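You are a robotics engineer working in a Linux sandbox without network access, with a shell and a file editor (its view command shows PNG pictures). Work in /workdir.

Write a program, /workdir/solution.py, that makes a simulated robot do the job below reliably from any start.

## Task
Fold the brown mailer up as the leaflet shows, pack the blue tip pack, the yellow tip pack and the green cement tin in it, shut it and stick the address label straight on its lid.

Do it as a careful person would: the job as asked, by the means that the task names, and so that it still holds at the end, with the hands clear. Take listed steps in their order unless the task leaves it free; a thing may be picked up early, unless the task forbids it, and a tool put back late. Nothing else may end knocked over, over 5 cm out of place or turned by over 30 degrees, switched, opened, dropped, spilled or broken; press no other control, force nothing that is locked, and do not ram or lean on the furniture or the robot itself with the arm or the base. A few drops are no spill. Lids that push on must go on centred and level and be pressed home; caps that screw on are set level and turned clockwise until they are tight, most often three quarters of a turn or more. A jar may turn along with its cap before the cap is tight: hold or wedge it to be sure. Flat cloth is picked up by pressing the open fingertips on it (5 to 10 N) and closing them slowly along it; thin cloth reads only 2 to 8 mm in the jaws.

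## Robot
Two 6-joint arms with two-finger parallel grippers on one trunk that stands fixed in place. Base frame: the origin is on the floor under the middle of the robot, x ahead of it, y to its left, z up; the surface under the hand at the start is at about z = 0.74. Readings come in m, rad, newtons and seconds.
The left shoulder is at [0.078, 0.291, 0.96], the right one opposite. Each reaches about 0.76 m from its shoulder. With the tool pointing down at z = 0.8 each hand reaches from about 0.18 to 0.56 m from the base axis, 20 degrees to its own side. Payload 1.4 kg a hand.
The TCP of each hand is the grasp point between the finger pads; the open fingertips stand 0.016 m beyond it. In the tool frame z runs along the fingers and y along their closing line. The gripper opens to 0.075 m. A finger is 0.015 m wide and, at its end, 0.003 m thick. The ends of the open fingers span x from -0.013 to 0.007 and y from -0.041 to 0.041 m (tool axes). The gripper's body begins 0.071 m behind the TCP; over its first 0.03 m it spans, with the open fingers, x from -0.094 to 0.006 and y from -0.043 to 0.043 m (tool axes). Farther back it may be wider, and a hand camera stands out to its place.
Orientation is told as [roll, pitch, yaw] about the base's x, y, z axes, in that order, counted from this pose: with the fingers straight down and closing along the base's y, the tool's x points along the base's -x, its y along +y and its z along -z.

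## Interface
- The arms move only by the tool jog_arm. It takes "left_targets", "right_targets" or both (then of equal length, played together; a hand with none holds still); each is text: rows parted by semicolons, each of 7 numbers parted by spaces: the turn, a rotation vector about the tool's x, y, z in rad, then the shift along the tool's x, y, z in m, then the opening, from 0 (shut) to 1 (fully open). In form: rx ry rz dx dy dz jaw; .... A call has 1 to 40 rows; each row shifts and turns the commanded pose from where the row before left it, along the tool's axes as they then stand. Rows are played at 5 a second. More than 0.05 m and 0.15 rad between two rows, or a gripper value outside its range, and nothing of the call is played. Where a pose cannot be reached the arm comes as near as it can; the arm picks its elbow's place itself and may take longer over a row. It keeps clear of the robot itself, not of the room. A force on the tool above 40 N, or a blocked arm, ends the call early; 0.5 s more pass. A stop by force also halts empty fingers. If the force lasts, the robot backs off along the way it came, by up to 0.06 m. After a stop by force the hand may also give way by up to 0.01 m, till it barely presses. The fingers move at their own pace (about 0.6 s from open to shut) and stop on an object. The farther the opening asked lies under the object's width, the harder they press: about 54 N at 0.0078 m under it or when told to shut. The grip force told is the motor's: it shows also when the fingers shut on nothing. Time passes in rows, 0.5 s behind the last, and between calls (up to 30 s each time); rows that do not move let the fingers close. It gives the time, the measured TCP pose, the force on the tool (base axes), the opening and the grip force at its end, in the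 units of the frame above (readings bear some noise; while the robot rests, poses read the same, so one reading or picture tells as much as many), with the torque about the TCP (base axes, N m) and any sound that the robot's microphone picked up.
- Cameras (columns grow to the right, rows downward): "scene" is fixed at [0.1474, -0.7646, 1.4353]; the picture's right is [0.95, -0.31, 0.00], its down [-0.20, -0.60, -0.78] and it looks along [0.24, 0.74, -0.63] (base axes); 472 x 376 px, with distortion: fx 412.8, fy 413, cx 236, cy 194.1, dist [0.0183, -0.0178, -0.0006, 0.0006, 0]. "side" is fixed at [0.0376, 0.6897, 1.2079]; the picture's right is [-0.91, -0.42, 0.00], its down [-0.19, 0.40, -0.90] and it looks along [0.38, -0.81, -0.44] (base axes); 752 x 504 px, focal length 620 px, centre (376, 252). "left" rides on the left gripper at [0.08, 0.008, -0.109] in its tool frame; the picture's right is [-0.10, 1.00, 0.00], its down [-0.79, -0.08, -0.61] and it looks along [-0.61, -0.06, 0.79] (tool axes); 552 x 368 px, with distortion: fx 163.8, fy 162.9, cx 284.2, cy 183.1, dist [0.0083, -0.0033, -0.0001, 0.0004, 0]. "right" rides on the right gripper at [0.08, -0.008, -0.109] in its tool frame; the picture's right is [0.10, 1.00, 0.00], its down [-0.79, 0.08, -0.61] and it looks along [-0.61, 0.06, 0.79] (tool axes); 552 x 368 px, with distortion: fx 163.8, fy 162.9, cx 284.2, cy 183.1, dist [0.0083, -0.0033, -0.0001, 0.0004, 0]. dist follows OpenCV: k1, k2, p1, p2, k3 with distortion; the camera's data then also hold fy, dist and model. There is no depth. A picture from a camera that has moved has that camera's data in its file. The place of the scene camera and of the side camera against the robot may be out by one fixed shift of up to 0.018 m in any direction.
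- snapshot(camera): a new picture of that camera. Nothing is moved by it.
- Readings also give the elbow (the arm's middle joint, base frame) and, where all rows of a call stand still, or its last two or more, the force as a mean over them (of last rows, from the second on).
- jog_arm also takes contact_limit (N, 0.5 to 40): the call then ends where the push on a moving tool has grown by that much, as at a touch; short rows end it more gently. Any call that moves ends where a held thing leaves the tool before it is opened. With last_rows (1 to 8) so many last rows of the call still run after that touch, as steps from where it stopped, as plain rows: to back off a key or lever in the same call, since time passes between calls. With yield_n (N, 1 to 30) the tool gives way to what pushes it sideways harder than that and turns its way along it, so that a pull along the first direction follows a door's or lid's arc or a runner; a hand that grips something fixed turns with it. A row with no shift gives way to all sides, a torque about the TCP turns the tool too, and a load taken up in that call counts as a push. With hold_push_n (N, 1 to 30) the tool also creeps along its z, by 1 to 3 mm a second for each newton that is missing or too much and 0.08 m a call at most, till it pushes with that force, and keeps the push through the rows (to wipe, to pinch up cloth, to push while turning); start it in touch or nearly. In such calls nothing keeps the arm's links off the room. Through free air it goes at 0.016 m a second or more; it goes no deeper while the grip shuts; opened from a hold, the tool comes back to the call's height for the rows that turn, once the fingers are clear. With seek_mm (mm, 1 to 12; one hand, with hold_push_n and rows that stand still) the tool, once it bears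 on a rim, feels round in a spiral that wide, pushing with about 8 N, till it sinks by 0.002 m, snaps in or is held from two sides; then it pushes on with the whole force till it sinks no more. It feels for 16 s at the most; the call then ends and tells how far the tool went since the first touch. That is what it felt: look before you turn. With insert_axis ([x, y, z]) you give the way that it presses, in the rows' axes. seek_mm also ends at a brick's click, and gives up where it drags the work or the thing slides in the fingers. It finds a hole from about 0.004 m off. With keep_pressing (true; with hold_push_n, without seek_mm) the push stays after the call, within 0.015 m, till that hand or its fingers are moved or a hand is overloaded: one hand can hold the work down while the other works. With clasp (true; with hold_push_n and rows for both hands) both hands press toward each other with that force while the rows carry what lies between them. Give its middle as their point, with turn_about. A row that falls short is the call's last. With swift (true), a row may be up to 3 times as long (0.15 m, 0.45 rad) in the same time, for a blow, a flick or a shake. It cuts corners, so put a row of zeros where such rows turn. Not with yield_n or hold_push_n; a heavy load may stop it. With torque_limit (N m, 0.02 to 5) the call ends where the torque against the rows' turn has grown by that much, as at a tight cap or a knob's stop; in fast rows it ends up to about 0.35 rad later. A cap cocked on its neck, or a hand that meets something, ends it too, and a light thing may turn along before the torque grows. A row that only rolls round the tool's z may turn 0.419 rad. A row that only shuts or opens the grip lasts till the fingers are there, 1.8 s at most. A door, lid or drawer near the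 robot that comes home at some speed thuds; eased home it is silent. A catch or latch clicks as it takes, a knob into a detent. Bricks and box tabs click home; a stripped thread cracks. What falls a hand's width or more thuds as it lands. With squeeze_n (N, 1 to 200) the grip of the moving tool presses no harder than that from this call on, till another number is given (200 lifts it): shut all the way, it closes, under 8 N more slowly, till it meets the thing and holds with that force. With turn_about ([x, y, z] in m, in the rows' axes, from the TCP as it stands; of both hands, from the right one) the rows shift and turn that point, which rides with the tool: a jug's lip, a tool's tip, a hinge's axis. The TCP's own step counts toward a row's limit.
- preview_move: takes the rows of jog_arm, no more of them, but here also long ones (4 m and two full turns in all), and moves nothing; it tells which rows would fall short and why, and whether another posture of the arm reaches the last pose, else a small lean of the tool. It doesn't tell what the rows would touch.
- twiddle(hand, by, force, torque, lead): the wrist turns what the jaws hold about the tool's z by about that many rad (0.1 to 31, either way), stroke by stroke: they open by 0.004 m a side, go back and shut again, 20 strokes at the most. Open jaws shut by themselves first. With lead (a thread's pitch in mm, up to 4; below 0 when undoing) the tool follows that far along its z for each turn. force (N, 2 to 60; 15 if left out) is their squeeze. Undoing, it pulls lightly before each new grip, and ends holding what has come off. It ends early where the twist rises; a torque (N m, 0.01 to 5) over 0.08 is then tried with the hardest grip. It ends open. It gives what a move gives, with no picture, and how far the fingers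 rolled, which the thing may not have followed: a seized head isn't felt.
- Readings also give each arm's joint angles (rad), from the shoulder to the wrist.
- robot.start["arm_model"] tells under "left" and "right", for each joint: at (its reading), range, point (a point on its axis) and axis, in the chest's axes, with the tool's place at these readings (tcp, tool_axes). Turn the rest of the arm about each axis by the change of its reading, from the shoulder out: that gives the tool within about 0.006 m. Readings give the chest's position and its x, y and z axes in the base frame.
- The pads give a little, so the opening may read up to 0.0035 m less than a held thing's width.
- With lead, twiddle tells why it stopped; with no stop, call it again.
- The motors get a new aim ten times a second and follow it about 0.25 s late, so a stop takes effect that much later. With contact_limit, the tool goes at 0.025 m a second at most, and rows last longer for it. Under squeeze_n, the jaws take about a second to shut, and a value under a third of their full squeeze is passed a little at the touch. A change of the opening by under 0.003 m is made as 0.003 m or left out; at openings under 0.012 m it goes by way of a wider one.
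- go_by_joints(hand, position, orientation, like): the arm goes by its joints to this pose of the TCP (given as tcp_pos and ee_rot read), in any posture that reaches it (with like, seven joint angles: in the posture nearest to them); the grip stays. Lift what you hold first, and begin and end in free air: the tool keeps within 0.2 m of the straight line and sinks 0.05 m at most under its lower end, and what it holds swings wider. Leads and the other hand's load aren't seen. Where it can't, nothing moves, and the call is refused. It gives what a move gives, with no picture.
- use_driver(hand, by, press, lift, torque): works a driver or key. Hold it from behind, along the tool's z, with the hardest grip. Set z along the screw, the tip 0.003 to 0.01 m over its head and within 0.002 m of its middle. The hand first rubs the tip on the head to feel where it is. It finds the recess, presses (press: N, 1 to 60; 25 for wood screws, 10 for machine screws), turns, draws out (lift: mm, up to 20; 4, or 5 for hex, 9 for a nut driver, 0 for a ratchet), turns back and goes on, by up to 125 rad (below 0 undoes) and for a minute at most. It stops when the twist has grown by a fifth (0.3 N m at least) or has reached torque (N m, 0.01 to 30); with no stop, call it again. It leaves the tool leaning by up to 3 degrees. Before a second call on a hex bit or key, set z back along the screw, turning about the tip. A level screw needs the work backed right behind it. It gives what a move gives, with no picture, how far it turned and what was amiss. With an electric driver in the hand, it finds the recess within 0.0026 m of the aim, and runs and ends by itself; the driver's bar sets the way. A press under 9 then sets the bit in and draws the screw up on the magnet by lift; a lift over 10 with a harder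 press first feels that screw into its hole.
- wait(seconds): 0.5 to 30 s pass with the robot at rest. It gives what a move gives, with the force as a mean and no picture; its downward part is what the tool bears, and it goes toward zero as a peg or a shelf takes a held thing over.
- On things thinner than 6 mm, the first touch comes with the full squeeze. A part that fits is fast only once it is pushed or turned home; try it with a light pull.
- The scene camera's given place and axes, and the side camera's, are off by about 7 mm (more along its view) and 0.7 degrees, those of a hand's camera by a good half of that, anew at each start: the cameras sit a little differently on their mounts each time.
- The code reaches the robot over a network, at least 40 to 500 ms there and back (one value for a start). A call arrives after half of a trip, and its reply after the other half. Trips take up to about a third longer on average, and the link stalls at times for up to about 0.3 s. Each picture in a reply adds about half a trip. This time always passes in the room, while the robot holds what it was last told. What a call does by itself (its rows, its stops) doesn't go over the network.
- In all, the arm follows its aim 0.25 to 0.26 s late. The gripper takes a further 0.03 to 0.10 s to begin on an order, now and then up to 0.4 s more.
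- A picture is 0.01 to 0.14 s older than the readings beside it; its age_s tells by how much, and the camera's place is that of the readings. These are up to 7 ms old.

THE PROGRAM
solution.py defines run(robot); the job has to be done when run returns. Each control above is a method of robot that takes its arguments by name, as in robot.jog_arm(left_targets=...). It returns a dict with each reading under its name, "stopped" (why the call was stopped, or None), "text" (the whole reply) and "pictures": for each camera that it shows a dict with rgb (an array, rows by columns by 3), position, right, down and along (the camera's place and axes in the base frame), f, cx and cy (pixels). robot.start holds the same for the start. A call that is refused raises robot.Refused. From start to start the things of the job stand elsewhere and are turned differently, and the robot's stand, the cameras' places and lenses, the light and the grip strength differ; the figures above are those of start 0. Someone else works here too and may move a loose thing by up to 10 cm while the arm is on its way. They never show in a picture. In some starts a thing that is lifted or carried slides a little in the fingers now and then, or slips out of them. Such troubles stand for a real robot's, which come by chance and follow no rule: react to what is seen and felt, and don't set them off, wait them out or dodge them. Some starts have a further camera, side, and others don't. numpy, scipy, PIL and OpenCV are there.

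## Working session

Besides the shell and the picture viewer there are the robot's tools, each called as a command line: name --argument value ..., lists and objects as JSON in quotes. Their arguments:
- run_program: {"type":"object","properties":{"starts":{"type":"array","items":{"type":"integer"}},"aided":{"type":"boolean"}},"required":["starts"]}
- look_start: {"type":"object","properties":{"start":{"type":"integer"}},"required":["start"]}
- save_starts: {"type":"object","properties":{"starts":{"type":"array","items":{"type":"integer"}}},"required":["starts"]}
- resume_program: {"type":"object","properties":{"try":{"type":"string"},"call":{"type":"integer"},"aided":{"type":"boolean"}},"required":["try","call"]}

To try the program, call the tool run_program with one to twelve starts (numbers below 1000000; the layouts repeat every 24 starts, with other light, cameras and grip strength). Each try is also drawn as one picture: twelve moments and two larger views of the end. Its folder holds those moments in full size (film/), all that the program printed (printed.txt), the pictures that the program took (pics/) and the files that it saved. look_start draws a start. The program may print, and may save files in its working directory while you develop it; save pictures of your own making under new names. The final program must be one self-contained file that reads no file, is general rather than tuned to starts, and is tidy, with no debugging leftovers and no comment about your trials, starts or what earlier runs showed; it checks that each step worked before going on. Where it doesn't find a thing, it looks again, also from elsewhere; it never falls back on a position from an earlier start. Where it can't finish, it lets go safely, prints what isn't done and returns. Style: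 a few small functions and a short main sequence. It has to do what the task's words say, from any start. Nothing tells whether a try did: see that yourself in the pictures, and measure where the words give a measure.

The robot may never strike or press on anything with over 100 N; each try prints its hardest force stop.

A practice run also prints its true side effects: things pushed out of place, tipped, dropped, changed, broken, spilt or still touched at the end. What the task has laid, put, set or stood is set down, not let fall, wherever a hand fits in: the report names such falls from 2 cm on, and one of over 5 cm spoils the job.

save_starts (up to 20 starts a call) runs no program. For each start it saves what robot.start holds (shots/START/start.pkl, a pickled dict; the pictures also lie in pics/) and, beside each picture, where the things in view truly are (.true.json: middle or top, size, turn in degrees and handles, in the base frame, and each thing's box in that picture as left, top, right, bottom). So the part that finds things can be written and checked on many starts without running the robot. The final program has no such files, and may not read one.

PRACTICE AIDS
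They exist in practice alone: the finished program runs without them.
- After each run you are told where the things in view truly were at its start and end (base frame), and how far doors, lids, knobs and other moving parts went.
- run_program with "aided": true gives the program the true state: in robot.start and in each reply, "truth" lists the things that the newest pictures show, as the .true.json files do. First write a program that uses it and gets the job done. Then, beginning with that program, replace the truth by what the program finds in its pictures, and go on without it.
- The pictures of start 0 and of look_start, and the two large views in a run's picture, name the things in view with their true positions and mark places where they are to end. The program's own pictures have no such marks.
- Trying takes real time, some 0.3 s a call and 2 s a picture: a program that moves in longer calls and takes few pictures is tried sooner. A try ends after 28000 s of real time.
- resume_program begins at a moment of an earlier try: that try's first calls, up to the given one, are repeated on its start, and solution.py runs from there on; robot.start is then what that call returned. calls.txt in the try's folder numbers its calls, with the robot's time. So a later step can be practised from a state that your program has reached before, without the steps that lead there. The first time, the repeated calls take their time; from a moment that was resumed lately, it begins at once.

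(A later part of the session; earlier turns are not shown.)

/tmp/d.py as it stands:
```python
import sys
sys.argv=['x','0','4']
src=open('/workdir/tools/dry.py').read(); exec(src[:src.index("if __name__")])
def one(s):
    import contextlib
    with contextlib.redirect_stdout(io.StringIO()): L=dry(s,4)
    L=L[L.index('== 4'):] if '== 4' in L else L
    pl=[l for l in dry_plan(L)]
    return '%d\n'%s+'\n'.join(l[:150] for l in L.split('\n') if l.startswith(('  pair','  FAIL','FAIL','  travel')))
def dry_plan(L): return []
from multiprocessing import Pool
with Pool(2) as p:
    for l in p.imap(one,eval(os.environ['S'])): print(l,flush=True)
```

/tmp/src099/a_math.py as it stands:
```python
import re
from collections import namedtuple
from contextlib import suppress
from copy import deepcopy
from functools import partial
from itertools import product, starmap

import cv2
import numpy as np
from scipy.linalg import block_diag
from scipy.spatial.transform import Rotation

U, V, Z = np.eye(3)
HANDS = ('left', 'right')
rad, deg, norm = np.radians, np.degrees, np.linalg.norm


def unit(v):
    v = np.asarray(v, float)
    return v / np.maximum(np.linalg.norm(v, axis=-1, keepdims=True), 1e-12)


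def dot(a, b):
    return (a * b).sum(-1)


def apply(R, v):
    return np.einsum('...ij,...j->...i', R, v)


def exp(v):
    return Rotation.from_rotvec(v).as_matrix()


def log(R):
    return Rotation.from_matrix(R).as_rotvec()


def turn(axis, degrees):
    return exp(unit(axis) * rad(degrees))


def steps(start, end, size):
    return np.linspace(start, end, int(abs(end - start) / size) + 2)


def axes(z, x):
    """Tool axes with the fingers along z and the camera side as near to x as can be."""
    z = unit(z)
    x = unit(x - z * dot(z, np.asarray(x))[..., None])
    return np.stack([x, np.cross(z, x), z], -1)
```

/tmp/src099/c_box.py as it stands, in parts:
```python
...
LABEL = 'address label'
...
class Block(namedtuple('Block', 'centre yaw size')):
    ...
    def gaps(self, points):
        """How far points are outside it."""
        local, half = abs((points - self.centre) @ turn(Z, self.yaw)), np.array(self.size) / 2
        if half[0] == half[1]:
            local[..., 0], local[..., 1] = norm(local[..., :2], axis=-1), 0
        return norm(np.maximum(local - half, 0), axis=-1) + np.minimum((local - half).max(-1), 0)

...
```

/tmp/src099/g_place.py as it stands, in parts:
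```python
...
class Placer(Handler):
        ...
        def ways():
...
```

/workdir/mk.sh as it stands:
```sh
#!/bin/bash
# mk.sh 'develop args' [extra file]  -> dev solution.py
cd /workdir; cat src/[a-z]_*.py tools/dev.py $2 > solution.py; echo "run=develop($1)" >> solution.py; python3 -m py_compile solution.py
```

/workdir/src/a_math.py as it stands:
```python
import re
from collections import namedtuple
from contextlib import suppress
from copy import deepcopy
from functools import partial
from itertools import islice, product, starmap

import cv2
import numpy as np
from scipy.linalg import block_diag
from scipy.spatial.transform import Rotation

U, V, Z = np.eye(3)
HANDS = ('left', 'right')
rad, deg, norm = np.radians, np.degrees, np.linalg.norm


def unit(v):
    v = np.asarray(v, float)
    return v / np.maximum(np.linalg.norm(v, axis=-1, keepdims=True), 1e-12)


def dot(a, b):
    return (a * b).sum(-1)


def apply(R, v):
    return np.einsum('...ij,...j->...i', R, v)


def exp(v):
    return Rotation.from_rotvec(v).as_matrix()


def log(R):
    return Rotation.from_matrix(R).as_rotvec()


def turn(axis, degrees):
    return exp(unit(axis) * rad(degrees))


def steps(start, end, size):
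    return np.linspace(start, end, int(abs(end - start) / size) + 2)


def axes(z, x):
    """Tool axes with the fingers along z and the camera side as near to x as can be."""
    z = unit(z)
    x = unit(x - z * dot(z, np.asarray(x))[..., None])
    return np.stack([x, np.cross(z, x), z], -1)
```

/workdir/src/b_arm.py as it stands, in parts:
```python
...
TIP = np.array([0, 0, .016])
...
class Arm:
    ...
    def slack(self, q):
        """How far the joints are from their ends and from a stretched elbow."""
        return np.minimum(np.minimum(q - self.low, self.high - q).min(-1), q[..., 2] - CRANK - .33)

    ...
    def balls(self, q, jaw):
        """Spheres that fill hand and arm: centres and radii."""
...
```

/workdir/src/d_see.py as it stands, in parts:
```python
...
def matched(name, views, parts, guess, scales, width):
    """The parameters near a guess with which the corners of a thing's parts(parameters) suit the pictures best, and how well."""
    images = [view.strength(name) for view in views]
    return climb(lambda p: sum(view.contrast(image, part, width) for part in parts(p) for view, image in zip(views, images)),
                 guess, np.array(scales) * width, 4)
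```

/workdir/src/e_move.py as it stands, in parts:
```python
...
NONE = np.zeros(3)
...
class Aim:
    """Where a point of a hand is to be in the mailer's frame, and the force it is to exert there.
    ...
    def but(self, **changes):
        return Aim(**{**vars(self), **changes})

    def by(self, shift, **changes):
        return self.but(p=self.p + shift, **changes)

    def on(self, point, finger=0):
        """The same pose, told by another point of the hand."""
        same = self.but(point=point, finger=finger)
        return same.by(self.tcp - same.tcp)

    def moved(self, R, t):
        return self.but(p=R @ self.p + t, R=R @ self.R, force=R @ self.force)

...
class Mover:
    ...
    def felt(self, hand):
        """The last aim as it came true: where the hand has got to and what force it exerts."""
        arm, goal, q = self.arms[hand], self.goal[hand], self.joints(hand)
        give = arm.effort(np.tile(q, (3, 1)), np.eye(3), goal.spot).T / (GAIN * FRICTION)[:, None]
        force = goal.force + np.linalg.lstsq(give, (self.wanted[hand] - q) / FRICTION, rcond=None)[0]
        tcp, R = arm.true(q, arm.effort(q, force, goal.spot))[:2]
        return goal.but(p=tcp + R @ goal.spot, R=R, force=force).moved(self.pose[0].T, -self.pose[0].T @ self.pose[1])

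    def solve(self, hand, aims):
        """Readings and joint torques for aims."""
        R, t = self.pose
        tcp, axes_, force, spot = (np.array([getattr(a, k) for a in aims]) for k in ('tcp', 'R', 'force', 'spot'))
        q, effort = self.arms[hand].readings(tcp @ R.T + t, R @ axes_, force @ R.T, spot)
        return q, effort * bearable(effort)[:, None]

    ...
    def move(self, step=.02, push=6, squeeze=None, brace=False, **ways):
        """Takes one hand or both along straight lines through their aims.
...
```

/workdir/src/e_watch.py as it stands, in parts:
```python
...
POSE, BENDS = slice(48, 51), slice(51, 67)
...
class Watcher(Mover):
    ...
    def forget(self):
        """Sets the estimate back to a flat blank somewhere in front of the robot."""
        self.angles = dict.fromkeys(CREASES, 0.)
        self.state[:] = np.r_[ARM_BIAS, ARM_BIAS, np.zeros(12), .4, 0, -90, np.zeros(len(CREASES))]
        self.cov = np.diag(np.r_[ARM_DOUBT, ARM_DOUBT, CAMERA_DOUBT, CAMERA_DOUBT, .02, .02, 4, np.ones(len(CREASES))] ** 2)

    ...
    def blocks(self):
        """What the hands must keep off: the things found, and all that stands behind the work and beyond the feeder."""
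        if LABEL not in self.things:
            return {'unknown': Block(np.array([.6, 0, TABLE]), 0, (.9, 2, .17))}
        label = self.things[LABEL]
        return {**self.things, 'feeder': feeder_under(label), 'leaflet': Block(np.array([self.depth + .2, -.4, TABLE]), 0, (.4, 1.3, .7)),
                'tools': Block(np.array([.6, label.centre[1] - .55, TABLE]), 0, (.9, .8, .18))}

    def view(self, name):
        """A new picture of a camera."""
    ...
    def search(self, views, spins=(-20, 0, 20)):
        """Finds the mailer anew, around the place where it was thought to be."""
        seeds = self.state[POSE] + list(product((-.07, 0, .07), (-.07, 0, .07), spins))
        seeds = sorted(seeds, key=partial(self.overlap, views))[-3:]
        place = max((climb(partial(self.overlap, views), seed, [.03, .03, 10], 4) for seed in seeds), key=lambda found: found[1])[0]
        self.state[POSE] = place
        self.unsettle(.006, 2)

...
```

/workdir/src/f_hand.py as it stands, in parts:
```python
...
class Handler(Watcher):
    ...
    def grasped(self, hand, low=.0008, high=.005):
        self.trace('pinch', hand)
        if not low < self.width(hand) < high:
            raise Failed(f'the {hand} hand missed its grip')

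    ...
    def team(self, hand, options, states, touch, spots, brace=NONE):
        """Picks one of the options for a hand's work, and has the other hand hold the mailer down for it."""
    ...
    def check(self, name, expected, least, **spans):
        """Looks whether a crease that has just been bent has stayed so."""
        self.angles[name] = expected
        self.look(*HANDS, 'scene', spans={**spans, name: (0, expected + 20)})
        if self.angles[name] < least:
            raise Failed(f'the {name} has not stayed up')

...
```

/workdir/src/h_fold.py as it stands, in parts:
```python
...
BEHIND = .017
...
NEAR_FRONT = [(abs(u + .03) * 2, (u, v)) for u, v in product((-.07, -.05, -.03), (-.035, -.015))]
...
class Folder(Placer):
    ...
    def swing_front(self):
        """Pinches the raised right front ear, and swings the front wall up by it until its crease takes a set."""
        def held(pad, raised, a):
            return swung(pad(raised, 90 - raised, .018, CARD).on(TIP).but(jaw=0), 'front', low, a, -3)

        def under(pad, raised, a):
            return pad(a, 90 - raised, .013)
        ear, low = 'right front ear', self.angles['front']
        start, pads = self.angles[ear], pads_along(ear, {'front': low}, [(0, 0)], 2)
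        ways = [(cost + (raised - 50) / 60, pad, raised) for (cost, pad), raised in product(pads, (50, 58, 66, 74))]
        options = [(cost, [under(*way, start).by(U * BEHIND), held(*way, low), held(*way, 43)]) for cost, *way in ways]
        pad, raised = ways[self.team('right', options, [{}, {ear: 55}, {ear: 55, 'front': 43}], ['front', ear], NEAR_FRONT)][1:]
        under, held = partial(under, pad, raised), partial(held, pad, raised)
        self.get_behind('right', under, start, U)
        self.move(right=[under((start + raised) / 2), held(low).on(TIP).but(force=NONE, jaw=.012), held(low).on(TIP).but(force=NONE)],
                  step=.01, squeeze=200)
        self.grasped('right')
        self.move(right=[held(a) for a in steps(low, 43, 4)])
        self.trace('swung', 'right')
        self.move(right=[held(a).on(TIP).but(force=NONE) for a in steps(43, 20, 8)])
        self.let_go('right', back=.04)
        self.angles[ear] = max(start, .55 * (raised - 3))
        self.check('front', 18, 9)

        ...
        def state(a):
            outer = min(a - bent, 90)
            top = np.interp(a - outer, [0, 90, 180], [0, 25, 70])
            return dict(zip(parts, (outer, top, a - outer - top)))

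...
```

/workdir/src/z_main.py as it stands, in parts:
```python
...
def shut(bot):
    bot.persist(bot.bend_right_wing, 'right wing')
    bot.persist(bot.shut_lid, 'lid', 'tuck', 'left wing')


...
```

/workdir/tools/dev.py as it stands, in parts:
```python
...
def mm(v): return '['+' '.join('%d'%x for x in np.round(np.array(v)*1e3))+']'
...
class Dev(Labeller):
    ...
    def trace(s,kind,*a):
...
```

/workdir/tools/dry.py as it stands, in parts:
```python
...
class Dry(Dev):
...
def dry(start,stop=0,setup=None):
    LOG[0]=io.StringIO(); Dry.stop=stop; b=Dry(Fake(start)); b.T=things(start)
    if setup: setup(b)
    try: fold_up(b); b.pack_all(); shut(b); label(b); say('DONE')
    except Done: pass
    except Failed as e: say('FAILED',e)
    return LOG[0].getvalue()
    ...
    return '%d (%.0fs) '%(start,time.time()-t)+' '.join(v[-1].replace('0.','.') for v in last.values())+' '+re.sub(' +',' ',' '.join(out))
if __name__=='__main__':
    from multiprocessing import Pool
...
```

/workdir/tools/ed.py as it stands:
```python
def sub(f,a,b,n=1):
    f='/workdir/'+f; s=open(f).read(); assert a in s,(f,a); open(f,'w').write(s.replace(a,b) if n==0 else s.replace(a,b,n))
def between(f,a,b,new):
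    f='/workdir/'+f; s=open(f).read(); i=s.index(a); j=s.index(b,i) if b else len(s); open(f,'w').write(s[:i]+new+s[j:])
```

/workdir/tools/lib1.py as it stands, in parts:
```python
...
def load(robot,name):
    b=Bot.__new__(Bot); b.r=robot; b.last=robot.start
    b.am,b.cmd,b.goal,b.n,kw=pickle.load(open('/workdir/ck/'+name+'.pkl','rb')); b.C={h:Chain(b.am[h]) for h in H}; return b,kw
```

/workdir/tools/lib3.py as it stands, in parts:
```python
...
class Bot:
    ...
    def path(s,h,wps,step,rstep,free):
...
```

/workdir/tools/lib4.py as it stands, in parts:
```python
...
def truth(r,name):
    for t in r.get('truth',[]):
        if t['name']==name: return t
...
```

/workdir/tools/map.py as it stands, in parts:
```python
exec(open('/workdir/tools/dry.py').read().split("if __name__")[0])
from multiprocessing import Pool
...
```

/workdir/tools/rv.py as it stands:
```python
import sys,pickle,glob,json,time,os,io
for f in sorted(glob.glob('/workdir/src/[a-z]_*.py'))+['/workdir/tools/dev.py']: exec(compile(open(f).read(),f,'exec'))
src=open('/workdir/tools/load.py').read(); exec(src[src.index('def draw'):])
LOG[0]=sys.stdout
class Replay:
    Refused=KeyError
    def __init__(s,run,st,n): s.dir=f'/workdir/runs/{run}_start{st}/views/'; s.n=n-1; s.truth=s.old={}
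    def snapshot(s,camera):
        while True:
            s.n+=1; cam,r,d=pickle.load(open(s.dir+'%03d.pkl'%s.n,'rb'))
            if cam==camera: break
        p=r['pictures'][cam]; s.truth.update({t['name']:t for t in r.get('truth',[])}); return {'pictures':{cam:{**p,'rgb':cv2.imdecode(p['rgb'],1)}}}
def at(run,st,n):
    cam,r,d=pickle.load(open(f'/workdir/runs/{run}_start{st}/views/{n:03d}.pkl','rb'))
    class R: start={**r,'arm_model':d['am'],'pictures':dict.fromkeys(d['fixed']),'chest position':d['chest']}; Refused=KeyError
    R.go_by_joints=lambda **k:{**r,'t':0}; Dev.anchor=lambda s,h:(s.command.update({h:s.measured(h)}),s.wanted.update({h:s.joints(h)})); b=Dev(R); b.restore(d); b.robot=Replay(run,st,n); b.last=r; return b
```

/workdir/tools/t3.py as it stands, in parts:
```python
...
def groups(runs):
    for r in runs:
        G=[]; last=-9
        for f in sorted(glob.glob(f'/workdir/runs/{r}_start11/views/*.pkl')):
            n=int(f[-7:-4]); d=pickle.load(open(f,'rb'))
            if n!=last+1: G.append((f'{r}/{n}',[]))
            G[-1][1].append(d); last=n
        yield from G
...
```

View /workdir/v/m.png

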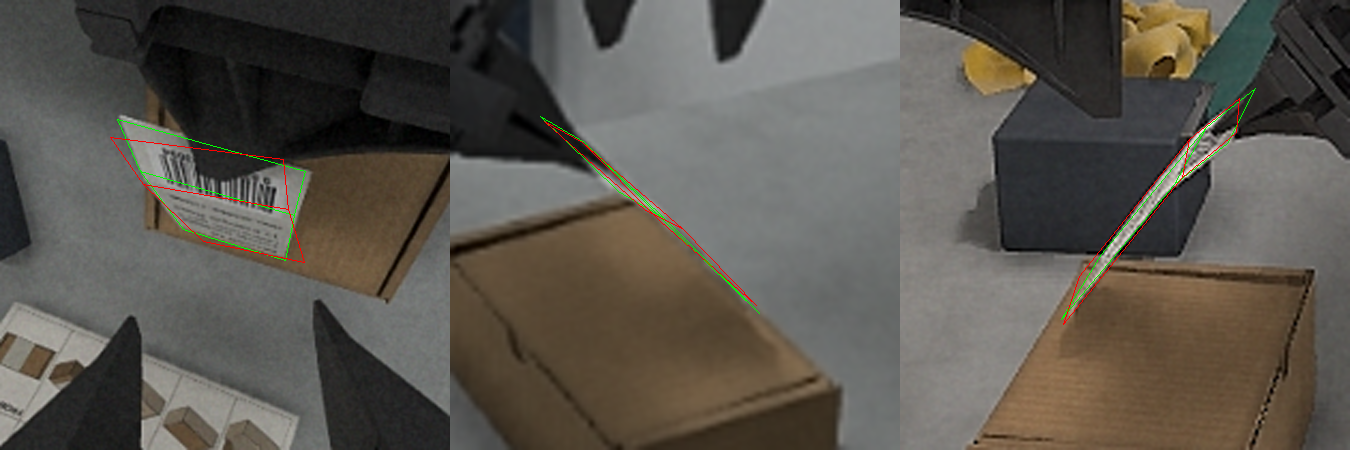

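```bash
cd /workdir && cat > /tmp/e.py <<'EOF'
from ed import *
f='src/k_label.py'
between(f,"        seeds = [matched(LABEL, views","    def stick_label",'''        fits = []
        for slip in [0, -.004, -12], [0, -.004, 0], [0, -.004, 12]:
            for width in .005, .0025, .0015:
                slip, score = matched(LABEL, views, partial(hanging, hand), slip, [1, 1, 600], width)
            fits.append((score - 15 * abs(slip[2]), slip))
        score, slip = max(fits, key=lambda fit: fit[0])
        self.trace('slip', slip * [1e3, 1e3, 1], score)
        return slip

''')
EOF
PYTHONPATH=tools python3 /tmp/e.py; cat > /tmp/l.py <<'EOF'
exec(open('/workdir/tools/rv.py').read())
def one(f):
    L=open(f).read().split('\n'); run,st=re.search(r'(\d+)_start(\d+)',f).groups()
    k=[i for i,l in enumerate(L) if l.startswith('  slip')]
    if not k: return ''
    n=[int(l.split()[1]) for l in L[:k[-1]] if l.startswith('  look')][-1]
    d=os.path.dirname(f)+'/views/'
    n=min(m for m in range(n+1,n+12) if os.path.exists(d+'%03d.pkl'%m) and pickle.load(open(d+'%03d.pkl'%m,'rb'))[0]=='left')
    b=at(run,st,n); hand=b.felt('right').moved(*b.pose); b.arms['right'].load=b.arms['right'].load[:0]
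    if not isinstance(getattr(b,'casts',None),dict): b.casts={}
    views=[b.view(c) for c in ('left',*b.fixed)]; out=[]
    for slip in [0, -.004, -12], [0, -.004, 0], [0, -.004, 12]:
        for width in .005, .0025, .0015: slip, score = matched(LABEL, views, partial(hanging, hand), slip, [1, 1, 600], width)
        out.append((score-15*abs(slip[2]),slip[2]))
    best=max(out); other=max([o[0] for o in out if abs(o[1]-best[1])>3] or [0])
    return '%s:%.1f(%.2f)'%(st,best[1],other/best[0])
from multiprocessing import Pool
with Pool(2) as p: print(*p.map(one,sorted(sum((glob.glob(f'/workdir/runs/{r}_*/log.txt') for r in (138,139,140,152)),[]))))
EOF
OMP_NUM_THREADS=1 python3 /tmp/l.py 2>&1 | tail -5
```

```text
100:0.5(0.00) 101:0.6(0.00) 90:-0.0(0.00) 91:-0.0(0.00) 92:-0.2(0.00) 93:-0.6(0.00) 94:0.6(0.00) 95:0.2(0.00) 96:0.9(0.00) 97:-0.6(0.00) 98:-0.3(0.00) 99:-0.6(0.00)  103:0.7(0.00) 104:-1.0(0.00) 105:-0.0(0.00) 106:1.3(0.00) 107:1.3(0.00) 108:0.1(0.00) 109:-1.3(0.00) 110:0.1(0.00) 111:-0.4(0.00)  113:1.4(0.00)  127:-0.2(0.00) 128:0.0(0.00) 129:0.8(0.00) 130:0.6(0.00) 131:-0.1(0.00)  133:-0.3(0.00) 134:0.6(0.00) 135:0.1(0.00) 136:-0.1(0.00) 137:-0.2(0.00) 114:-1.1(0.00) 115:-0.7(0.00) 116:-0.1(0.00) 117:1.2(0.00) 118:0.5(0.42) 119:-0.3(0.00) 120:0.8(0.00)  122:-0.1(0.00) 123:0.1(0.00) 124:-0.3(0.00) 125:-0.0(0.00)
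```

```bash
cd /workdir; grep -n -B7 -A3 "FAILED" runs/152_start116/log.txt | cut -c1-170 | head -24; echo; head -12 runs/152_start117/log.txt | cut -c1-170; echo; grep -n -B6 -A3 "FAILED.*jammed" runs/152_start118/log.txt | cut -c1-190; grep -n "^==" runs/152_start118/log.txt | cut -c1-50 | tr '\n' ';'; export OMP_NUM_THREADS=1 OPENBLAS_NUM_THREADS=1; S='[2,4,6,7,8,10,11]+list(range(13,24))' timeout 500 python3 /tmp/d.py | awk '/^[0-9]/{printf "%s:",$0; n=0; next} {n++; if(n==2||n==3||/FAIL|travel/) printf "%s |",$0; if(n==4) print ""}' | sed 's/  pair//g'
```

```text
123-  look 301 l q0.82 n113 [395 -4] -87.9 err[0 -2] 0.5 rbe77(94)
124-  pinch 302 l [-95 89 24] d[-1 -1 0] F[0 0 0] w2.0 | [392 -2 742] -88 tilt0 FR74 lbe93 lfe82 li24 lo40 rbe94
125-  swung 304 l [-103 20 40] d[-1 0 -1] F[0 0 -6] w2.0 | [392 -2 741] -88 tilt0 BA44 FR74 lbe74 lfe82 li24 lo40 rbe94
126-  look 307 rs q0.96 n277 [396 -3] -87.7 err[0 -1] 0.7 BA44(44) lbe77(74) rbe77(94)
127-  pair 16 0 0.65 [41 88 8 99] 0.74 [52 114 -5 124] [97]
128-  look 309 r q0.98 n92 [395 -2] -87.6 err[0 0] 0.8 rbe77(94)
129-  pinch 310 r [100 61 70] d[0 -4 28] F[-2 1 -9] w3.2 | [392 -2 741] -87 tilt0 BA44 FR74 lbe74 lfe82 li24 lo40 rbe84
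130:  FAILED 311 the right hand has run into the card
131-  look 317 lrsS q0.95 n486 [395 -3] -87.6 err[0 -1] -0.1 rbe77(83)
132-  look 321 lrsS q0.95 n487 [395 -3] -87.5 err[0 -1] -0.1 rbe77(83)
133-  pair 17 0 0.64 [39 90 7 98] 0.74 [52 114 -4 124] [102]

  anchor 1 left [0 0 0] 0.8
  anchor 2 right [0 0 0] 1.7
== 1 calibrate call 2 t 0.0
  offsets [ 0.2  0.1 -0.1 -0.4 -0.5 -0.1] [ 0.3  0.2  0.1  0.7  2.1 -0.1] [  0.06  -0.03 107.74]
  look 41 lrsSl q0.13 n3249 [343 18] 25.7 err[0 0] 0.0 
  FAILED 41 the flat mailer is not to be made out
  look 49 lrsS q0.13 n735 [343 18] 25.7 err[0 0] 0.0 
  look 57 lrsS q0.13 n740 [343 18] 25.7 err[0 0] 0.0 
  offsets [ 0.1  0.2 -0.  -1.4 -1.2 -0.4] [ 0.3 -0.1  0.2  0.8  2.6  0. ] [-0.   -0.   -0.81]
  look 95 lrsSl q0.97 n3470 [284 46] -82.8 err[0 0] 0.0 
== 2 survey call 95 t 134.3
  found al 0.72 [262 -395] -89 err [-2 0] -0.9

108-  look 277 lrs q0.97 n341 [389 -40] -92.8 err[1 -1] 0.2 ri16(17)
109-  pair 18 322 0.43 [30 43 36 37] 0.92 [24 162 29 94] [44]
110-  look 279 r q0.93 n166 [390 -40] -92.9 err[2 -1] 0.2 
111-  follow 88 r [181 0 65] d[6 0 -2] F[-2 -2 2] w30.0 
112-  pinch 286 r [173 4 71] d[2 -1 -2] F[0 -1 1] w2.0 
113-  follow 88 r [104 3 130] d[3 -2 -9] F[-1 -5 9] w2.0 
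114:  FAILED 292 the card is jammed
115-  look 300 lrsS q0.96 n822 [388 -40] -93.0 err[0 -1] 0.1 ro38(38) ri29(30)
116-  look 304 lrsS q0.96 n817 [388 -40] -93.0 err[0 -1] 0.1 
117-  found btp 0.60 [285 232] 131 err [0 -1] -0.6
3:== 1 calibrate call 2 t 0.0;6:== 2 survey call 41 t 63.1;11:== 3 lay_out call 53 t 63.1;37:== 4 stand_front call 113 t 163.6;59:== 5 turn_front_ear right call 167 t 263.4;66:== 6 turn_front_ear left call 179 t 296.0;73:== 7 stand_back_ear left call 191 t 326.7;87:== 8 stand_back_ear right call 228 t 384.8;101:== 9 start_side right call 264 t 448.9;120:== 10 start_side left call 313 t 508.9;135:== 11 lay_out 8 call 348 t 573.0;137:== 12 close_first_side call 348 t 573.0;164:== 13 close_last_side call 411 t 672.3;174:== 14 pack blue tip pack call 441 t 710.3;192:== 15 pack yellow tip pack call 481 t 768.5;203:== 16 pack green cement tin call 501 t 804.8;214:== 17 bend_right_wing call 521 t 840.5;227:== 18 shut_lid call 554 t 888.6;250:== 19 present_lid call 608 t 971.0;258:== 20 stick_label call 625 t 996.4;274:== 21 press_label call 663 t 1065.6;276:== 22 inspect call 668 t 1081.2;2: 0 234 0.24 [13 25 41 23] 0.97 [25 157 17 71] [141] | 7 54 0.65 [33 23 42 206] 0.25 [11 173 26 37] [54] |
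4: 0 236 0.29 [13 25 41 63] 0.97 [25 158 17 84] [133] | 7 147 0.77 [33 23 42 152] 0.21 [22 161 13 64] [51] |
6: 16 227 0.43 [27 24 41 45] 0.98 [24 198 17 70] [138] | 7 142 0.78 [33 51 42 188] 0.24 [21 201 12 108] [50] |
7: 8 224 0.40 [28 55 42 72] 0.98 [24 209 17 112] [138] | 7 139 0.80 [33 61 42 261] 0.24 [21 211 12 64] [50] |
8: 0 234 0.21 [13 35 41 32] 0.97 [25 167 17 95] [138] | 7 145 0.71 [33 33 42 195] 0.22 [22 172 13 31] [51] |
10: 10 203 0.37 [32 5 42 23] 0.93 [26 87 33 180] [50] | 7 145 0.61 [33 23 42 179] 0.23 [22 162 14 105] [50] |
11: 8 228 0.46 [28 35 42 27] 0.98 [25 188 17 69] [141] | 7 143 0.71 [33 42 42 210] 0.24 [21 191 13 93] [51] |
13: 0 234 0.23 [13 25 41 29] 0.97 [25 157 17 77] [141] | 7 145 0.65 [33 23 42 231] 0.22 [22 162 13 82] [51] |
14: 8 203 0.50 [28 5 42 26] 0.52 [27 129 17 166] [54] | 7 151 0.83 [33 23 42 167] 0.20 [22 161 12 85] [49] |
15: 19 236 0.40 [33 10 42 8] 0.96 [25 146 17 59] [98] | 7 147 0.65 [33 34 42 60] 0.21 [22 153 16 19] [47] |
16: 0 206 0.46 [13 25 41 55] 0.74 [21 139 23 93] [66] | 7 152 0.68 [33 23 42 178] 0.17 [23 161 10 50] [44] |
17: 16 232 0.39 [27 14 41 49] 0.97 [25 189 17 74] [136] | 7 145 0.79 [33 42 42 193] 0.23 [22 191 12 122] [50] |
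18: 8 238 0.44 [28 53 42 69] 0.86 [22 184 18 143] [128] | 7 149 0.72 [33 45 42 189] 0.20 [22 186 12 88] [48] |
19: 0 203 0.20 [13 25 41 71] 0.89 [26 87 33 152] [75] | 7 145 0.57 [33 23 42 246] 0.23 [22 162 14 23] [50] |
20: 1 203 0.18 [21 25 41 13] 0.99 [27 153 20 154] [48] | 7 147 0.72 [33 23 42 198] 0.21 [22 162 13 59] [51] |
21: 8 232 0.40 [28 23 42 44] 0.97 [25 150 17 71] [142] | 7 145 0.55 [33 28 42 108] 0.22 [22 158 15 71] [48] |
22: 1 203 0.15 [21 25 41 15] 0.93 [26 87 33 121] [62] | 7 145 0.61 [33 23 42 172] 0.23 [22 162 14 23] [50] |
23: 16 220 0.48 [27 34 41 47] 0.98 [24 208 17 77] [143] | 7 137 0.73 [33 61 42 199] 0.25 [21 211 12 27] [51] |
```

```bash
cd /workdir && cat > /tmp/c.py <<'EOF'
exec(open('/workdir/tools/rv.py').read())
def one(f):
    run,st=re.search(r'(\d+)_start(\d+)',f).groups(); d=os.path.dirname(f)+'/views/'
    ns=sorted(int(x[:3]) for x in os.listdir(d))[:20]
    b=at(run,st,ns[0]); b.casts={}; b.forget(); views=[]; T={}
    for n in ns:
        cam,r,dd=pickle.load(open(d+'%03d.pkl'%n,'rb')); b.last=r; b.robot.n=n-1; b.goal={h:Aim(**g) for h,g in dd['goal'].items()}; views.append(b.view(cam))
    m=b.robot.truth['brown mailer']; out=[]
    for pick in (range(4),(0,1,2,3,4,12),(2,3,4,8,12,16)):
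        b.forget(); t=time.process_time(); b.search([views[k] for k in pick],range(-180,180,30)); e=b.state[POSE]-[*m['centre'][:2],m['yaw']]
        out.append('%d/%d'%(norm(e[:2])*1e3,abs((e[2]+180)%360-180)))
    return st+':'+' '.join(out)+' (%.0fs)'%(time.process_time()-t)
from multiprocessing import Pool
with Pool(2) as p: print(*p.map(one,sorted(sum((glob.glob(f'/workdir/runs/{r}_*/log.txt') for r in (138,139,140,152)),[]))),sep=' | ')
EOF
OMP_NUM_THREADS=1 timeout 570 python3 /tmp/c.py 2>&1 | tail -5
```

```text
100:6/1 3/1 3/1 (5s) | 101:18/1 14/1 14/1 (5s) | 90:3/1 15/1 11/2 (4s) | 91:10/1 5/3 4/1 (5s) | 92:13/1 7/0 5/0 (3s) | 93:83/109 81/109 85/108 (5s) | 94:12/0 9/2 7/2 (3s) | 95:12/1 7/2 1/3 (4s) | 96:5/1 10/1 5/1 (4s) | 97:26/0 22/0 22/0 (5s) | 98:1/0 2/0 7/0 (5s) | 99:4/0 4/1 15/1 (5s) | 102:6/0 6/1 5/1 (5s) | 103:13/0 6/0 8/0 (6s) | 104:10/1 10/2 10/3 (5s) | 105:20/0 14/1 13/1 (6s) | 106:11/1 7/0 7/1 (4s) | 107:13/0 10/0 11/0 (6s) | 108:13/0 8/1 7/1 (5s) | 109:8/0 5/0 8/0 (5s) | 110:7/0 4/0 3/0 (6s) | 111:27/0 18/0 20/0 (6s) | 112:7/0 4/0 5/0 (4s) | 113:12/0 8/0 4/1 (5s) | 126:8/1 1/2 5/2 (6s) | 127:7/0 5/0 5/0 (6s) | 128:13/1 6/3 6/3 (6s) | 129:8/2 11/3 16/0 (7s) | 130:8/1 8/0 8/1 (4s) | 131:11/0 13/2 13/2 (5s) | 132:12/1 8/1 12/2 (6s) | 133:8/0 6/0 8/0 (6s) | 134:8/1 6/0 4/0 (5s) | 135:18/0 18/0 18/0 (5s) | 136:7/1 5/1 8/1 (5s) | 137:19/0 18/0 18/1 (5s) | 114:18/1 15/1 17/1 (6s) | 115:18/4 12/1 6/0 (6s) | 116:18/0 11/0 7/0 (4s) | 117:57/108 57/109 58/108 (5s) | 118:0/2 4/0 4/0 (5s) | 119:18/1 10/3 6/3 (5s) | 120:13/0 13/0 9/0 (5s) | 121:12/0 15/0 7/0 (5s) | 122:5/0 3/0 2/0 (5s) | 123:3/0 3/0 8/1 (6s) | 124:12/1 8/1 8/1 (5s) | 125:13/1 17/1 14/1 (5s)
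```

```bash
cd /workdir && cat > /tmp/e.py <<'EOF'
from ed import *
sub('src/e_watch.py',"key=partial(self.overlap, views))[-3:]","key=partial(self.overlap, views))[-len(spins):]")
f='src/h_fold.py'
between(f,"        ways = [(cost + (raised - 50) / 60","        under, held = partial",'''        ways = [(cost + (raised - 50) / 100 + (43 - top) / 40, pad, raised, top)
                for (cost, pad), raised, top in product(pads, (50, 58, 66, 74), (43, 37))]
        options = [(cost, [under(*way, start).by(U * BEHIND), held(*way, low), held(*way, top)]) for cost, *way, top in ways]
        pad, raised, top = ways[self.team('right', options, [{}, {ear: 55}, {ear: 55, 'front': 40}], ['front', ear], NEAR_FRONT)][1:]
''')
sub(f,"steps(low, 43, 4)","steps(low, top, 4)")
sub(f,"steps(43, 20, 8)","steps(top, 18, 8)")
sub(f,"self.check('front', 18, 9)","self.check('front', .55 * (top - 11), 9)")
EOF
PYTHONPATH=tools python3 /tmp/e.py; sed -i 's/for pick in (range(4),(0,1,2,3,4,12),(2,3,4,8,12,16)):/for pick in [range(4)]:/' /tmp/c.py; export OMP_NUM_THREADS=1 OPENBLAS_NUM_THREADS=1; timeout 400 python3 /tmp/c.py 2>&1 | tail -5;  S='[15,20,22,2,10,12]' timeout 150 python3 /tmp/d.py | awk '/^[0-9]/{printf "%s:",$0; n=0; next} {n++; if(n==2||/FAIL|travel/) printf "%s |",$0; if(n==4) print ""}' | sed 's/  pair//g'
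```

```text
100:6/1 (10s) | 101:18/1 (12s) | 90:3/1 (10s) | 91:10/1 (8s) | 92:13/1 (11s) | 93:10/1 (11s) | 94:12/0 (11s) | 95:13/1 (10s) | 96:5/1 (10s) | 97:22/0 (11s) | 98:3/0 (12s) | 99:4/0 (12s) | 102:10/0 (15s) | 103:12/0 (14s) | 104:10/1 (13s) | 105:20/0 (16s) | 106:6/1 (11s) | 107:12/0 (11s) | 108:13/0 (15s) | 109:8/0 (12s) | 110:7/0 (12s) | 111:27/0 (13s) | 112:13/1 (13s) | 113:9/0 (14s) | 126:10/1 (12s) | 127:9/0 (15s) | 128:15/1 (12s) | 129:9/2 (15s) | 130:8/1 (11s) | 131:12/0 (12s) | 132:12/1 (12s) | 133:8/0 (11s) | 134:8/1 (14s) | 135:19/0 (12s) | 136:5/0 (10s) | 137:19/0 (13s) | 114:18/1 (11s) | 115:18/4 (13s) | 116:18/0 (9s) | 117:16/0 (11s) | 118:0/2 (12s) | 119:17/1 (11s) | 120:13/0 (14s) | 121:11/0 (13s) | 122:3/0 (13s) | 123:3/0 (12s) | 124:15/1 (11s) | 125:8/0 (12s)
15: 38 236 0.40 [33 10 42 8] 0.96 [25 146 17 59] [98] |
20: 3 203 0.34 [29 25 40 20] 0.99 [27 153 20 154] [48] |
22: 3 203 0.31 [29 25 40 20] 0.93 [26 87 33 121] [62] |
2: 0 234 0.24 [13 25 39 23] 0.97 [25 157 17 71] [141] |
10: 7 204 0.17 [33 25 41 29] 0.85 [26 89 32 187] [36] |
12: 32 214 0.43 [27 14 41 37] 0.91 [24 185 17 83] [148] |
```

```bash
cd /workdir && cat > /tmp/d2.py <<'EOF'
import sys
sys.argv=['x','0','4']
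src=open('/workdir/tools/dry.py').read(); exec(src[:src.index("if __name__")])
old=Dry.team
def team(s,hand,options,states,touch,*a):
    k=old(s,hand,options,states,touch,*a)
    if len(options)>100:
        print('box',s.state[POSE].round(3),{n:(b.centre.round(2),round(b.yaw)) for n,b in s.blocks().items() if n in (LABEL,'feeder')})
        for kk in (k,0,1,8,9,16,17,32,33,56,57,64,65):
            q=s.solve(hand,options[kk][1])[0]; c,r=s.arms[hand].balls(q,.03)
            print(kk,s.arms[hand].slack(q).round(2),{n:mm((b.gaps(c)-r).min(-1)) for n,b in s.blocks().items() if (b.gaps(c)-r).min()<.04})
    return k
Dry.team=team
dry(15,4)
EOF
python3 /tmp/d2.py
```

```text
box [  0.4    0.01 -80.  ] {'address label': (array([ 0.28, -0.3 ,  0.82]), -68), 'feeder': (array([ 0.3 , -0.3 ,  0.78]), -68)}
38 [0.53 0.59 0.4 ] {'address label': '[30 74 116]', 'feeder': '[8 50 82]'}
0 [ 0.83  0.83 -0.04] {'address label': '[24 39 88]', 'feeder': '[-4 4 55]'}
1 [0.83 0.83 0.13] {'address label': '[24 39 81]', 'feeder': '[-4 4 48]'}
8 [ 0.73  0.76 -0.51] {'address label': '[38 50 89]', 'feeder': '[8 16 61]'}
9 [ 0.73  0.76 -0.26] {'address label': '[38 50 88]', 'feeder': '[8 16 55]'}
16 [0.75 0.73 0.32] {'address label': '[11 29 82]', 'feeder': '[-18 -4 48]'}
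17 [0.75 0.73 0.48] {'address label': '[11 29 74]', 'feeder': '[-18 -4 41]'}
32 [0.49 0.48 0.66] {'address label': '[0 24 71]', 'feeder': '[-20 0 39]'}
33 [0.49 0.48 0.82] {'address label': '[0 24 63]', 'feeder': '[-20 0 32]'}
56 [-1.02 -1.01 -1.05] {'address label': '[2 25 62]', 'feeder': '[-19 -2 34]'}
57 [-1.02 -1.01 -1.05] {'address label': '[2 25 55]', 'feeder': '[-19 -2 26]'}
64 [-0.84 -0.95 -0.92] {'address label': '[-6 19 65]', 'feeder': '[-14 -2 37]'}
65 [-0.84 -0.95 -0.92] {'address label': '[-6 19 57]', 'feeder': '[-14 -2 30]'}
```

```bash
cd /workdir && cat > /tmp/e.py <<'EOF'
from ed import *
f='src/h_fold.py'
between(f,"        self.move(right=[under((start + raised) / 2)","        self.grasped('right')",'''        shut = held(low).on(TIP).but(force=NONE)
        self.move(right=[under(a) for a in steps(start, raised - 10, 12)] + [shut.but(jaw=.012), shut], step=.01, squeeze=200)
''')
EOF
PYTHONPATH=tools python3 /tmp/e.py; grep -n "def steps" -A4 src/a_math.py; grep -n "def swing_front" -A26 src/h_fold.py; ./mk.sh "peek=1,fine=(4,)+tuple(range(12,23))"
```

```text
43:def steps(start, end, size):
44-    return np.linspace(start, end, int(abs(end - start) / size) + 2)
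45-
46-
47-def axes(z, x):
97:    def swing_front(self):
98-        """Pinches the raised right front ear, and swings the front wall up by it until its crease takes a set."""
99-        def held(pad, raised, a):
100-            return swung(pad(raised, 90 - raised, .018, CARD).on(TIP).but(jaw=0), 'front', low, a, -3)
101-
102-        def under(pad, raised, a):
103-            return pad(a, 90 - raised, .013)
104-        ear, low = 'right front ear', self.angles['front']
105-        start, pads = self.angles[ear], pads_along(ear, {'front': low}, [(0, 0)], 2)
106-        ways = [(cost + (raised - 50) / 100 + (43 - top) / 40, pad, raised, top)
107-                for (cost, pad), raised, top in product(pads, (50, 58, 66, 74), (43, 37))]
108-        options = [(cost, [under(*way, start).by(U * BEHIND), held(*way, low), held(*way, top)]) for cost, *way, top in ways]
109-        pad, raised, top = ways[self.team('right', options, [{}, {ear: 55}, {ear: 55, 'front': 40}], ['front', ear], NEAR_FRONT)][1:]
110-        under, held = partial(under, pad, raised), partial(held, pad, raised)
111-        self.get_behind('right', under, start, U)
112-        shut = held(low).on(TIP).but(force=NONE)
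113-        self.move(right=[under(a) for a in steps(start, raised - 10, 12)] + [shut.but(jaw=.012), shut], step=.01, squeeze=200)
114-        self.grasped('right')
115-        self.move(right=[held(a) for a in steps(low, top, 4)])
116-        self.trace('swung', 'right')
117-        self.move(right=[held(a).on(TIP).but(force=NONE) for a in steps(top, 18, 8)])
118-        self.let_go('right', back=.04)
119-        self.angles[ear] = max(start, .55 * (raised - 3))
120-        self.check('front', .55 * (top - 11), 9)
121-
122-    def flatten_ear(self):
123-        """Pushes the front wall upright, pinches the ear that has raised it and sets that ear flat again."""
```

run_program --starts '[146,150,151,152,153,154,156,157,158,159,164,166]' --aided true

```text
start 146: the program ran to its end; ended at 1372 s after 729 calls; force stops 0; side effects: none; picture: runs/157_start146/film.png
truly, at the start (base frame, m): brown mailer middle [0.364, -0.092, 0.741], turned -98.0 degrees; blue tip pack middle [0.382, 0.241, 0.749], turned 2.0 degrees; brown mailer inside top [0.368, -0.093, 0.743], turned -98.0 degrees; yellow tip pack middle [0.493, 0.205, 0.749], turned 78.0 degrees; green cement tin middle [0.645, 0.051, 0.748], turned 116.0 degrees; address label middle [0.513, -0.36, 0.815], turned -84.0 degrees; brown mailer right outer wall middle [0.344, -0.226, 0.741], turned to -0.0 degrees (shut 90.0, open 0.0); brown mailer right wall top middle [0.338, -0.265, 0.741], turned to 0.0 degrees (shut 90.0, open 0.0); brown mailer left front ear middle [0.291, 0.04, 0.741], turned to -0.0 degrees (shut 90.0, open 0.0); brown mailer left inner wall middle [0.395, 0.12, 0.741], turned to 0.0 degrees (shut 90.0, open 0.0); brown mailer left wall top middle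 [0.39, 0.081, 0.741], turned to 0.0 degrees (shut 90.0, open 0.0); brown mailer right front ear middle [0.256, -0.198, 0.741], turned to -0.0 degrees (shut 90.0, open 0.0); brown mailer right back ear middle [0.437, -0.225, 0.741], turned to 0.0 degrees (shut 90.0, open 0.0); brown mailer left outer wall middle [0.384, 0.041, 0.741], turned to -0.0 degrees (shut 90.0, open 0.0); brown mailer right inner wall middle [0.332, -0.304, 0.741], turned to 0.0 degrees (shut 90.0, open 0.0); brown mailer front wall middle [0.272, -0.079, 0.741], turned to -0.0 degrees (shut 90.0, open 0.0)
truly, at the end (base frame, m): brown mailer middle [0.416, -0.003, 0.741], turned -89.0 degrees; address label middle [0.412, -0.024, 0.815], turned -88.0 degrees; brown mailer left wall top middle [0.414, 0.093, 0.814], turned to 91.6 degrees (shut 90.0, open 0.0); brown mailer right wall top middle [0.417, -0.098, 0.814], turned to 92.1 degrees (shut 90.0, open 0.0); brown mailer right front ear middle [0.385, -0.098, 0.777], turned to 89.5 degrees (shut 90.0, open 0.0); brown mailer left outer wall middle [0.414, 0.096, 0.778], turned to 89.6 degrees (shut 90.0, open 0.0); brown mailer right outer wall middle [0.417, -0.101, 0.778], turned to 89.6 degrees (shut 90.0, open 0.0); brown mailer left inner wall middle [0.414, 0.089, 0.778], turned to 87.8 degrees (shut 90.0, open 0.0); brown mailer right lid wing middle [0.418, -0.09, 0.785], turned to 89.5 degrees (shut 90.0, open 0.0); brown mailer right inner wall middle [0.417, -0.094, 0.778], turned to 87.4 degrees (shut 90.0, open 0.0); label feeder middle [0.539, -0.357, 0.777], turned -84.0 degrees; brown mailer lid middle [0.416, -0.003, 0.812], turned to 91.4 degrees (shut 90.0, open 0.0); brown mailer front wall middle [0.359, -0.003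, 0.778], turned to 89.3 degrees (shut 90.0, open 0.0); brown mailer tuck flap middle [0.362, -0.003, 0.777], turned to 88.3 degrees (shut 90.0, open 0.0); white dye bottle middle [0.335, -0.63, 0.782], turned -90.0 degrees; brown mailer back wall middle [0.471, -0.002, 0.778], turned to 91.0 degrees (shut 90.0, open 0.0)
truly, parts that move: brown mailer right outer wall turns from 90 (shut) to 0 (open) degrees: -0 at the start, -0 to 90.4 on the way, 89.6 at the end; brown mailer right wall top turns from 90 (shut) to 0 (open) degrees: 0 at the start, -0.6 to 94.9 on the way, 92.1 at the end; brown mailer left front ear turns from 90 (shut) to 0 (open) degrees: -0 at the start, -7.8 to 156.9 on the way, 89.5 at the end; brown mailer left inner wall turns from 90 (shut) to 0 (open) degrees: 0 at the start, 0 to 140.1 on the way, 87.8 at the end; brown mailer left wall top turns from 90 (shut) to 0 (open) degrees: 0 at the start, -3.4 to 94.9 on the way, 91.6 at the end; brown mailer right front ear turns from 90 (shut) to 0 (open) degrees: -0 at the start, -10.2 to 156.8 on the way, 89.5 at the end; brown mailer right back ear turns from 90 (shut) to 0 (open) degrees: 0 at the start, 0 to 172 on the way, 89.5 at the end; brown mailer left outer wall turns from 90 (shut) to 0 (open) degrees: -0 at the start, -0 to 90.5 on the way, 89.6 at the end
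Trying again, as a move was cut short: stopped in row 9 (left hand): the arm was blocked (hand on something outside); the commanded pose is now the measured one.

start 150: the program ran to its end; ended at 1138 s after 687 calls; force stops 0; side effects: none; picture: runs/157_start150/film.png
truly, at the start (base frame, m): brown mailer middle [0.435, -0.05, 0.741], turned -86.0 degrees; blue tip pack middle [0.344, 0.237, 0.749], turned 49.0 degrees; brown mailer inside top [0.439, -0.049, 0.743], turned -86.0 degrees; yellow tip pack middle [0.643, 0.233, 0.749], turned 103.0 degrees; green cement tin middle [0.71, 0.116, 0.748], turned 29.0 degrees; address label middle [0.552, -0.327, 0.815], turned -113.0 degrees; brown mailer front wall middle [0.343, -0.057, 0.741], turned to -0.0 degrees (shut 90.0, open 0.0); brown mailer right front ear middle [0.353, -0.177, 0.741], turned to -0.0 degrees (shut 90.0, open 0.0); brown mailer right outer wall middle [0.446, -0.184, 0.741], turned to -0.0 degrees (shut 90.0, open 0.0); brown mailer left front ear middle [0.335, 0.063, 0.741], turned to -0.0 degrees (shut 90.0, open 0.0); brown mailer right wall top middle [0.449, -0.224, 0.741], turned to 0.0 degrees (shut 90.0, open 0.0); brown mailer right inner wall middle [0.452, -0.263, 0.741], turned to 0.0 degrees (shut 90.0, open 0.0); brown mailer left outer wall middle [0.425, 0.085, 0.741], turned to -0.0 degrees (shut 90.0, open 0.0); brown mailer back wall middle [0.528, -0.043, 0.741], turned to -0.0 degrees (shut 90.0, open 0.0); brown mailer right back ear middle [0.536, -0.162, 0.741], turned to 0.0 degrees (shut 90.0, open 0.0); brown mailer left wall top middle [0.422, 0.125, 0.741], turned to 0.0 degrees (shut 90.0, open 0.0)
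truly, at the end (base frame, m): address label middle [0.396, -0.029, 0.815], turned -87.0 degrees; brown mailer right wall top middle [0.402, -0.102, 0.814], turned to 90.7 degrees (shut 90.0, open 0.0); brown mailer left wall top middle [0.394, 0.088, 0.815], turned to 89.2 degrees (shut 90.0, open 0.0); brown mailer right front ear middle [0.37, -0.103, 0.777], turned to 89.5 degrees (shut 90.0, open 0.0); brown mailer right outer wall middle [0.402, -0.106, 0.778], turned to 89.6 degrees (shut 90.0, open 0.0); brown mailer right lid wing middle [0.403, -0.093, 0.785], turned to 91.7 degrees (shut 90.0, open 0.0); brown mailer right inner wall middle [0.401, -0.098, 0.778], turned to 88.7 degrees (shut 90.0, open 0.0); brown mailer left outer wall middle [0.394, 0.091, 0.778], turned to 89.6 degrees (shut 90.0, open 0.0); brown mailer left inner wall middle [0.394, 0.084, 0.779], turned to 90.2 degrees (shut 90.0, open 0.0); label feeder middle [0.576, -0.337, 0.777], turned -113.0 degrees; brown mailer lid middle [0.398, -0.007, 0.812], turned to 91.5 degrees (shut 90.0, open 0.0); brown mailer front wall middle [0.341, -0.01, 0.778], turned to 89.4 degrees (shut 90.0, open 0.0); brown mailer back wall middle [0.454, -0.005, 0.778], turned to 91.0 degrees (shut 90.0, open 0.0); white dye bottle middle [0.385, -0.63, 0.782], turned -90.0 degrees; dauber brush middle [0.495, -0.63, 0.778], turned 90.0 degrees
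truly, parts that move: brown mailer front wall turns from 90 (shut) to 0 (open) degrees: -0 at the start, -0 to 138.1 on the way, 89.4 at the end; brown mailer right front ear turns from 90 (shut) to 0 (open) degrees: -0 at the start, -8.1 to 156.8 on the way, 89.5 at the end; brown mailer right outer wall turns from 90 (shut) to 0 (open) degrees: -0 at the start, -0 to 90.4 on the way, 89.6 at the end; brown mailer left front ear turns from 90 (shut) to 0 (open) degrees: -0 at the start, -6.1 to 156.7 on the way, 89.5 at the end; brown mailer right wall top turns from 90 (shut) to 0 (open) degrees: 0 at the start, -3.7 to 92.7 on the way, 90.7 at the end; brown mailer right inner wall turns from 90 (shut) to 0 (open) degrees: 0 at the start, 0 to 138.6 on the way, 88.7 at the end; brown mailer left outer wall turns from 90 (shut) to 0 (open) degrees: -0 at the start, -0 to 90.5 on the way, 89.6 at the end; brown mailer back wall turns from 90 (shut) to 0 (open) degrees: -0 at the start, -0 to 91.1 on the way, 91 at the end
Trying again, as a move was cut short: stopped in row 2 (left hand): the held thing left the tool; the commanded pose is now the measured one.

start 151: the program ran to its end; ended at 1107 s after 658 calls; force stops 0; side effects: none; picture: runs/157_start151/film.png
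truly, at the start (base frame, m): brown mailer middle [0.448, -0.046, 0.741], turned -83.0 degrees; blue tip pack middle [0.739, 0.276, 0.749], turned 151.0 degrees; brown mailer inside top [0.452, -0.046, 0.743], turned -83.0 degrees; yellow tip pack middle [0.545, 0.288, 0.749], turned -36.0 degrees; green cement tin middle [0.619, 0.181, 0.748], turned 79.0 degrees; address label middle [0.617, -0.38, 0.815], turned -65.0 degrees; brown mailer front wall middle [0.356, -0.058, 0.741], turned to -0.0 degrees (shut 90.0, open 0.0); brown mailer right front ear middle [0.373, -0.177, 0.741], turned to -0.0 degrees (shut 90.0, open 0.0); brown mailer right outer wall middle [0.466, -0.18, 0.741], turned to -0.0 degrees (shut 90.0, open 0.0); brown mailer left front ear middle [0.342, 0.061, 0.741], turned to -0.0 degrees (shut 90.0, open 0.0); brown mailer right wall top middle [0.471, -0.22, 0.741], turned to 0.0 degrees (shut 90.0, open 0.0); brown mailer right inner wall middle [0.476, -0.259, 0.741], turned to 0.0 degrees (shut 90.0, open 0.0); brown mailer left outer wall middle [0.431, 0.087, 0.741], turned to -0.0 degrees (shut 90.0, open 0.0); brown mailer back wall middle [0.54, -0.034, 0.741], turned to -0.0 degrees (shut 90.0, open 0.0); brown mailer right back ear middle [0.555, -0.154, 0.741], turned to 0.0 degrees (shut 90.0, open 0.0); brown mailer left wall top middle [0.425, 0.127, 0.741], turned to 0.0 degrees (shut 90.0, open 0.0)
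truly, at the end (base frame, m): address label middle [0.44, -0.011, 0.815], turned -50.0 degrees; brown mailer left wall top middle [0.363, 0.077, 0.814], turned to 91.3 degrees (shut 90.0, open 0.0); brown mailer left outer wall middle [0.36, 0.079, 0.778], turned to 89.6 degrees (shut 90.0, open 0.0); brown mailer left lid wing middle [0.369, 0.072, 0.785], turned to 89.2 degrees (shut 90.0, open 0.0); brown mailer left inner wall middle [0.365, 0.074, 0.778], turned to 88.1 degrees (shut 90.0, open 0.0); brown mailer left front ear middle [0.339, 0.056, 0.777], turned to 89.5 degrees (shut 90.0, open 0.0); brown mailer front wall middle [0.383, -0.032, 0.778], turned to 89.4 degrees (shut 90.0, open 0.0); brown mailer right wall top middle [0.489, -0.065, 0.814], turned to 91.8 degrees (shut 90.0, open 0.0); brown mailer tuck flap middle [0.386, -0.03, 0.777], turned to 88.2 degrees (shut 90.0, open 0.0); brown mailer right outer wall middle [0.491, -0.068, 0.778], turned to 89.6 degrees (shut 90.0, open 0.0); brown mailer right inner wall middle [0.487, -0.063, 0.778], turned to 87.6 degrees (shut 90.0, open 0.0); brown mailer lid middle [0.426, 0.006, 0.812], turned to 91.4 degrees (shut 90.0, open 0.0); brown mailer back wall middle [0.468, 0.043, 0.778], turned to 91.0 degrees (shut 90.0, open 0.0); white dye bottle middle [0.435, -0.58, 0.782], turned -90.0 degrees; label feeder middle [0.64, -0.369, 0.777], turned -65.0 degrees; dauber brush middle [0.545, -0.58, 0.778], turned 90.0 degrees
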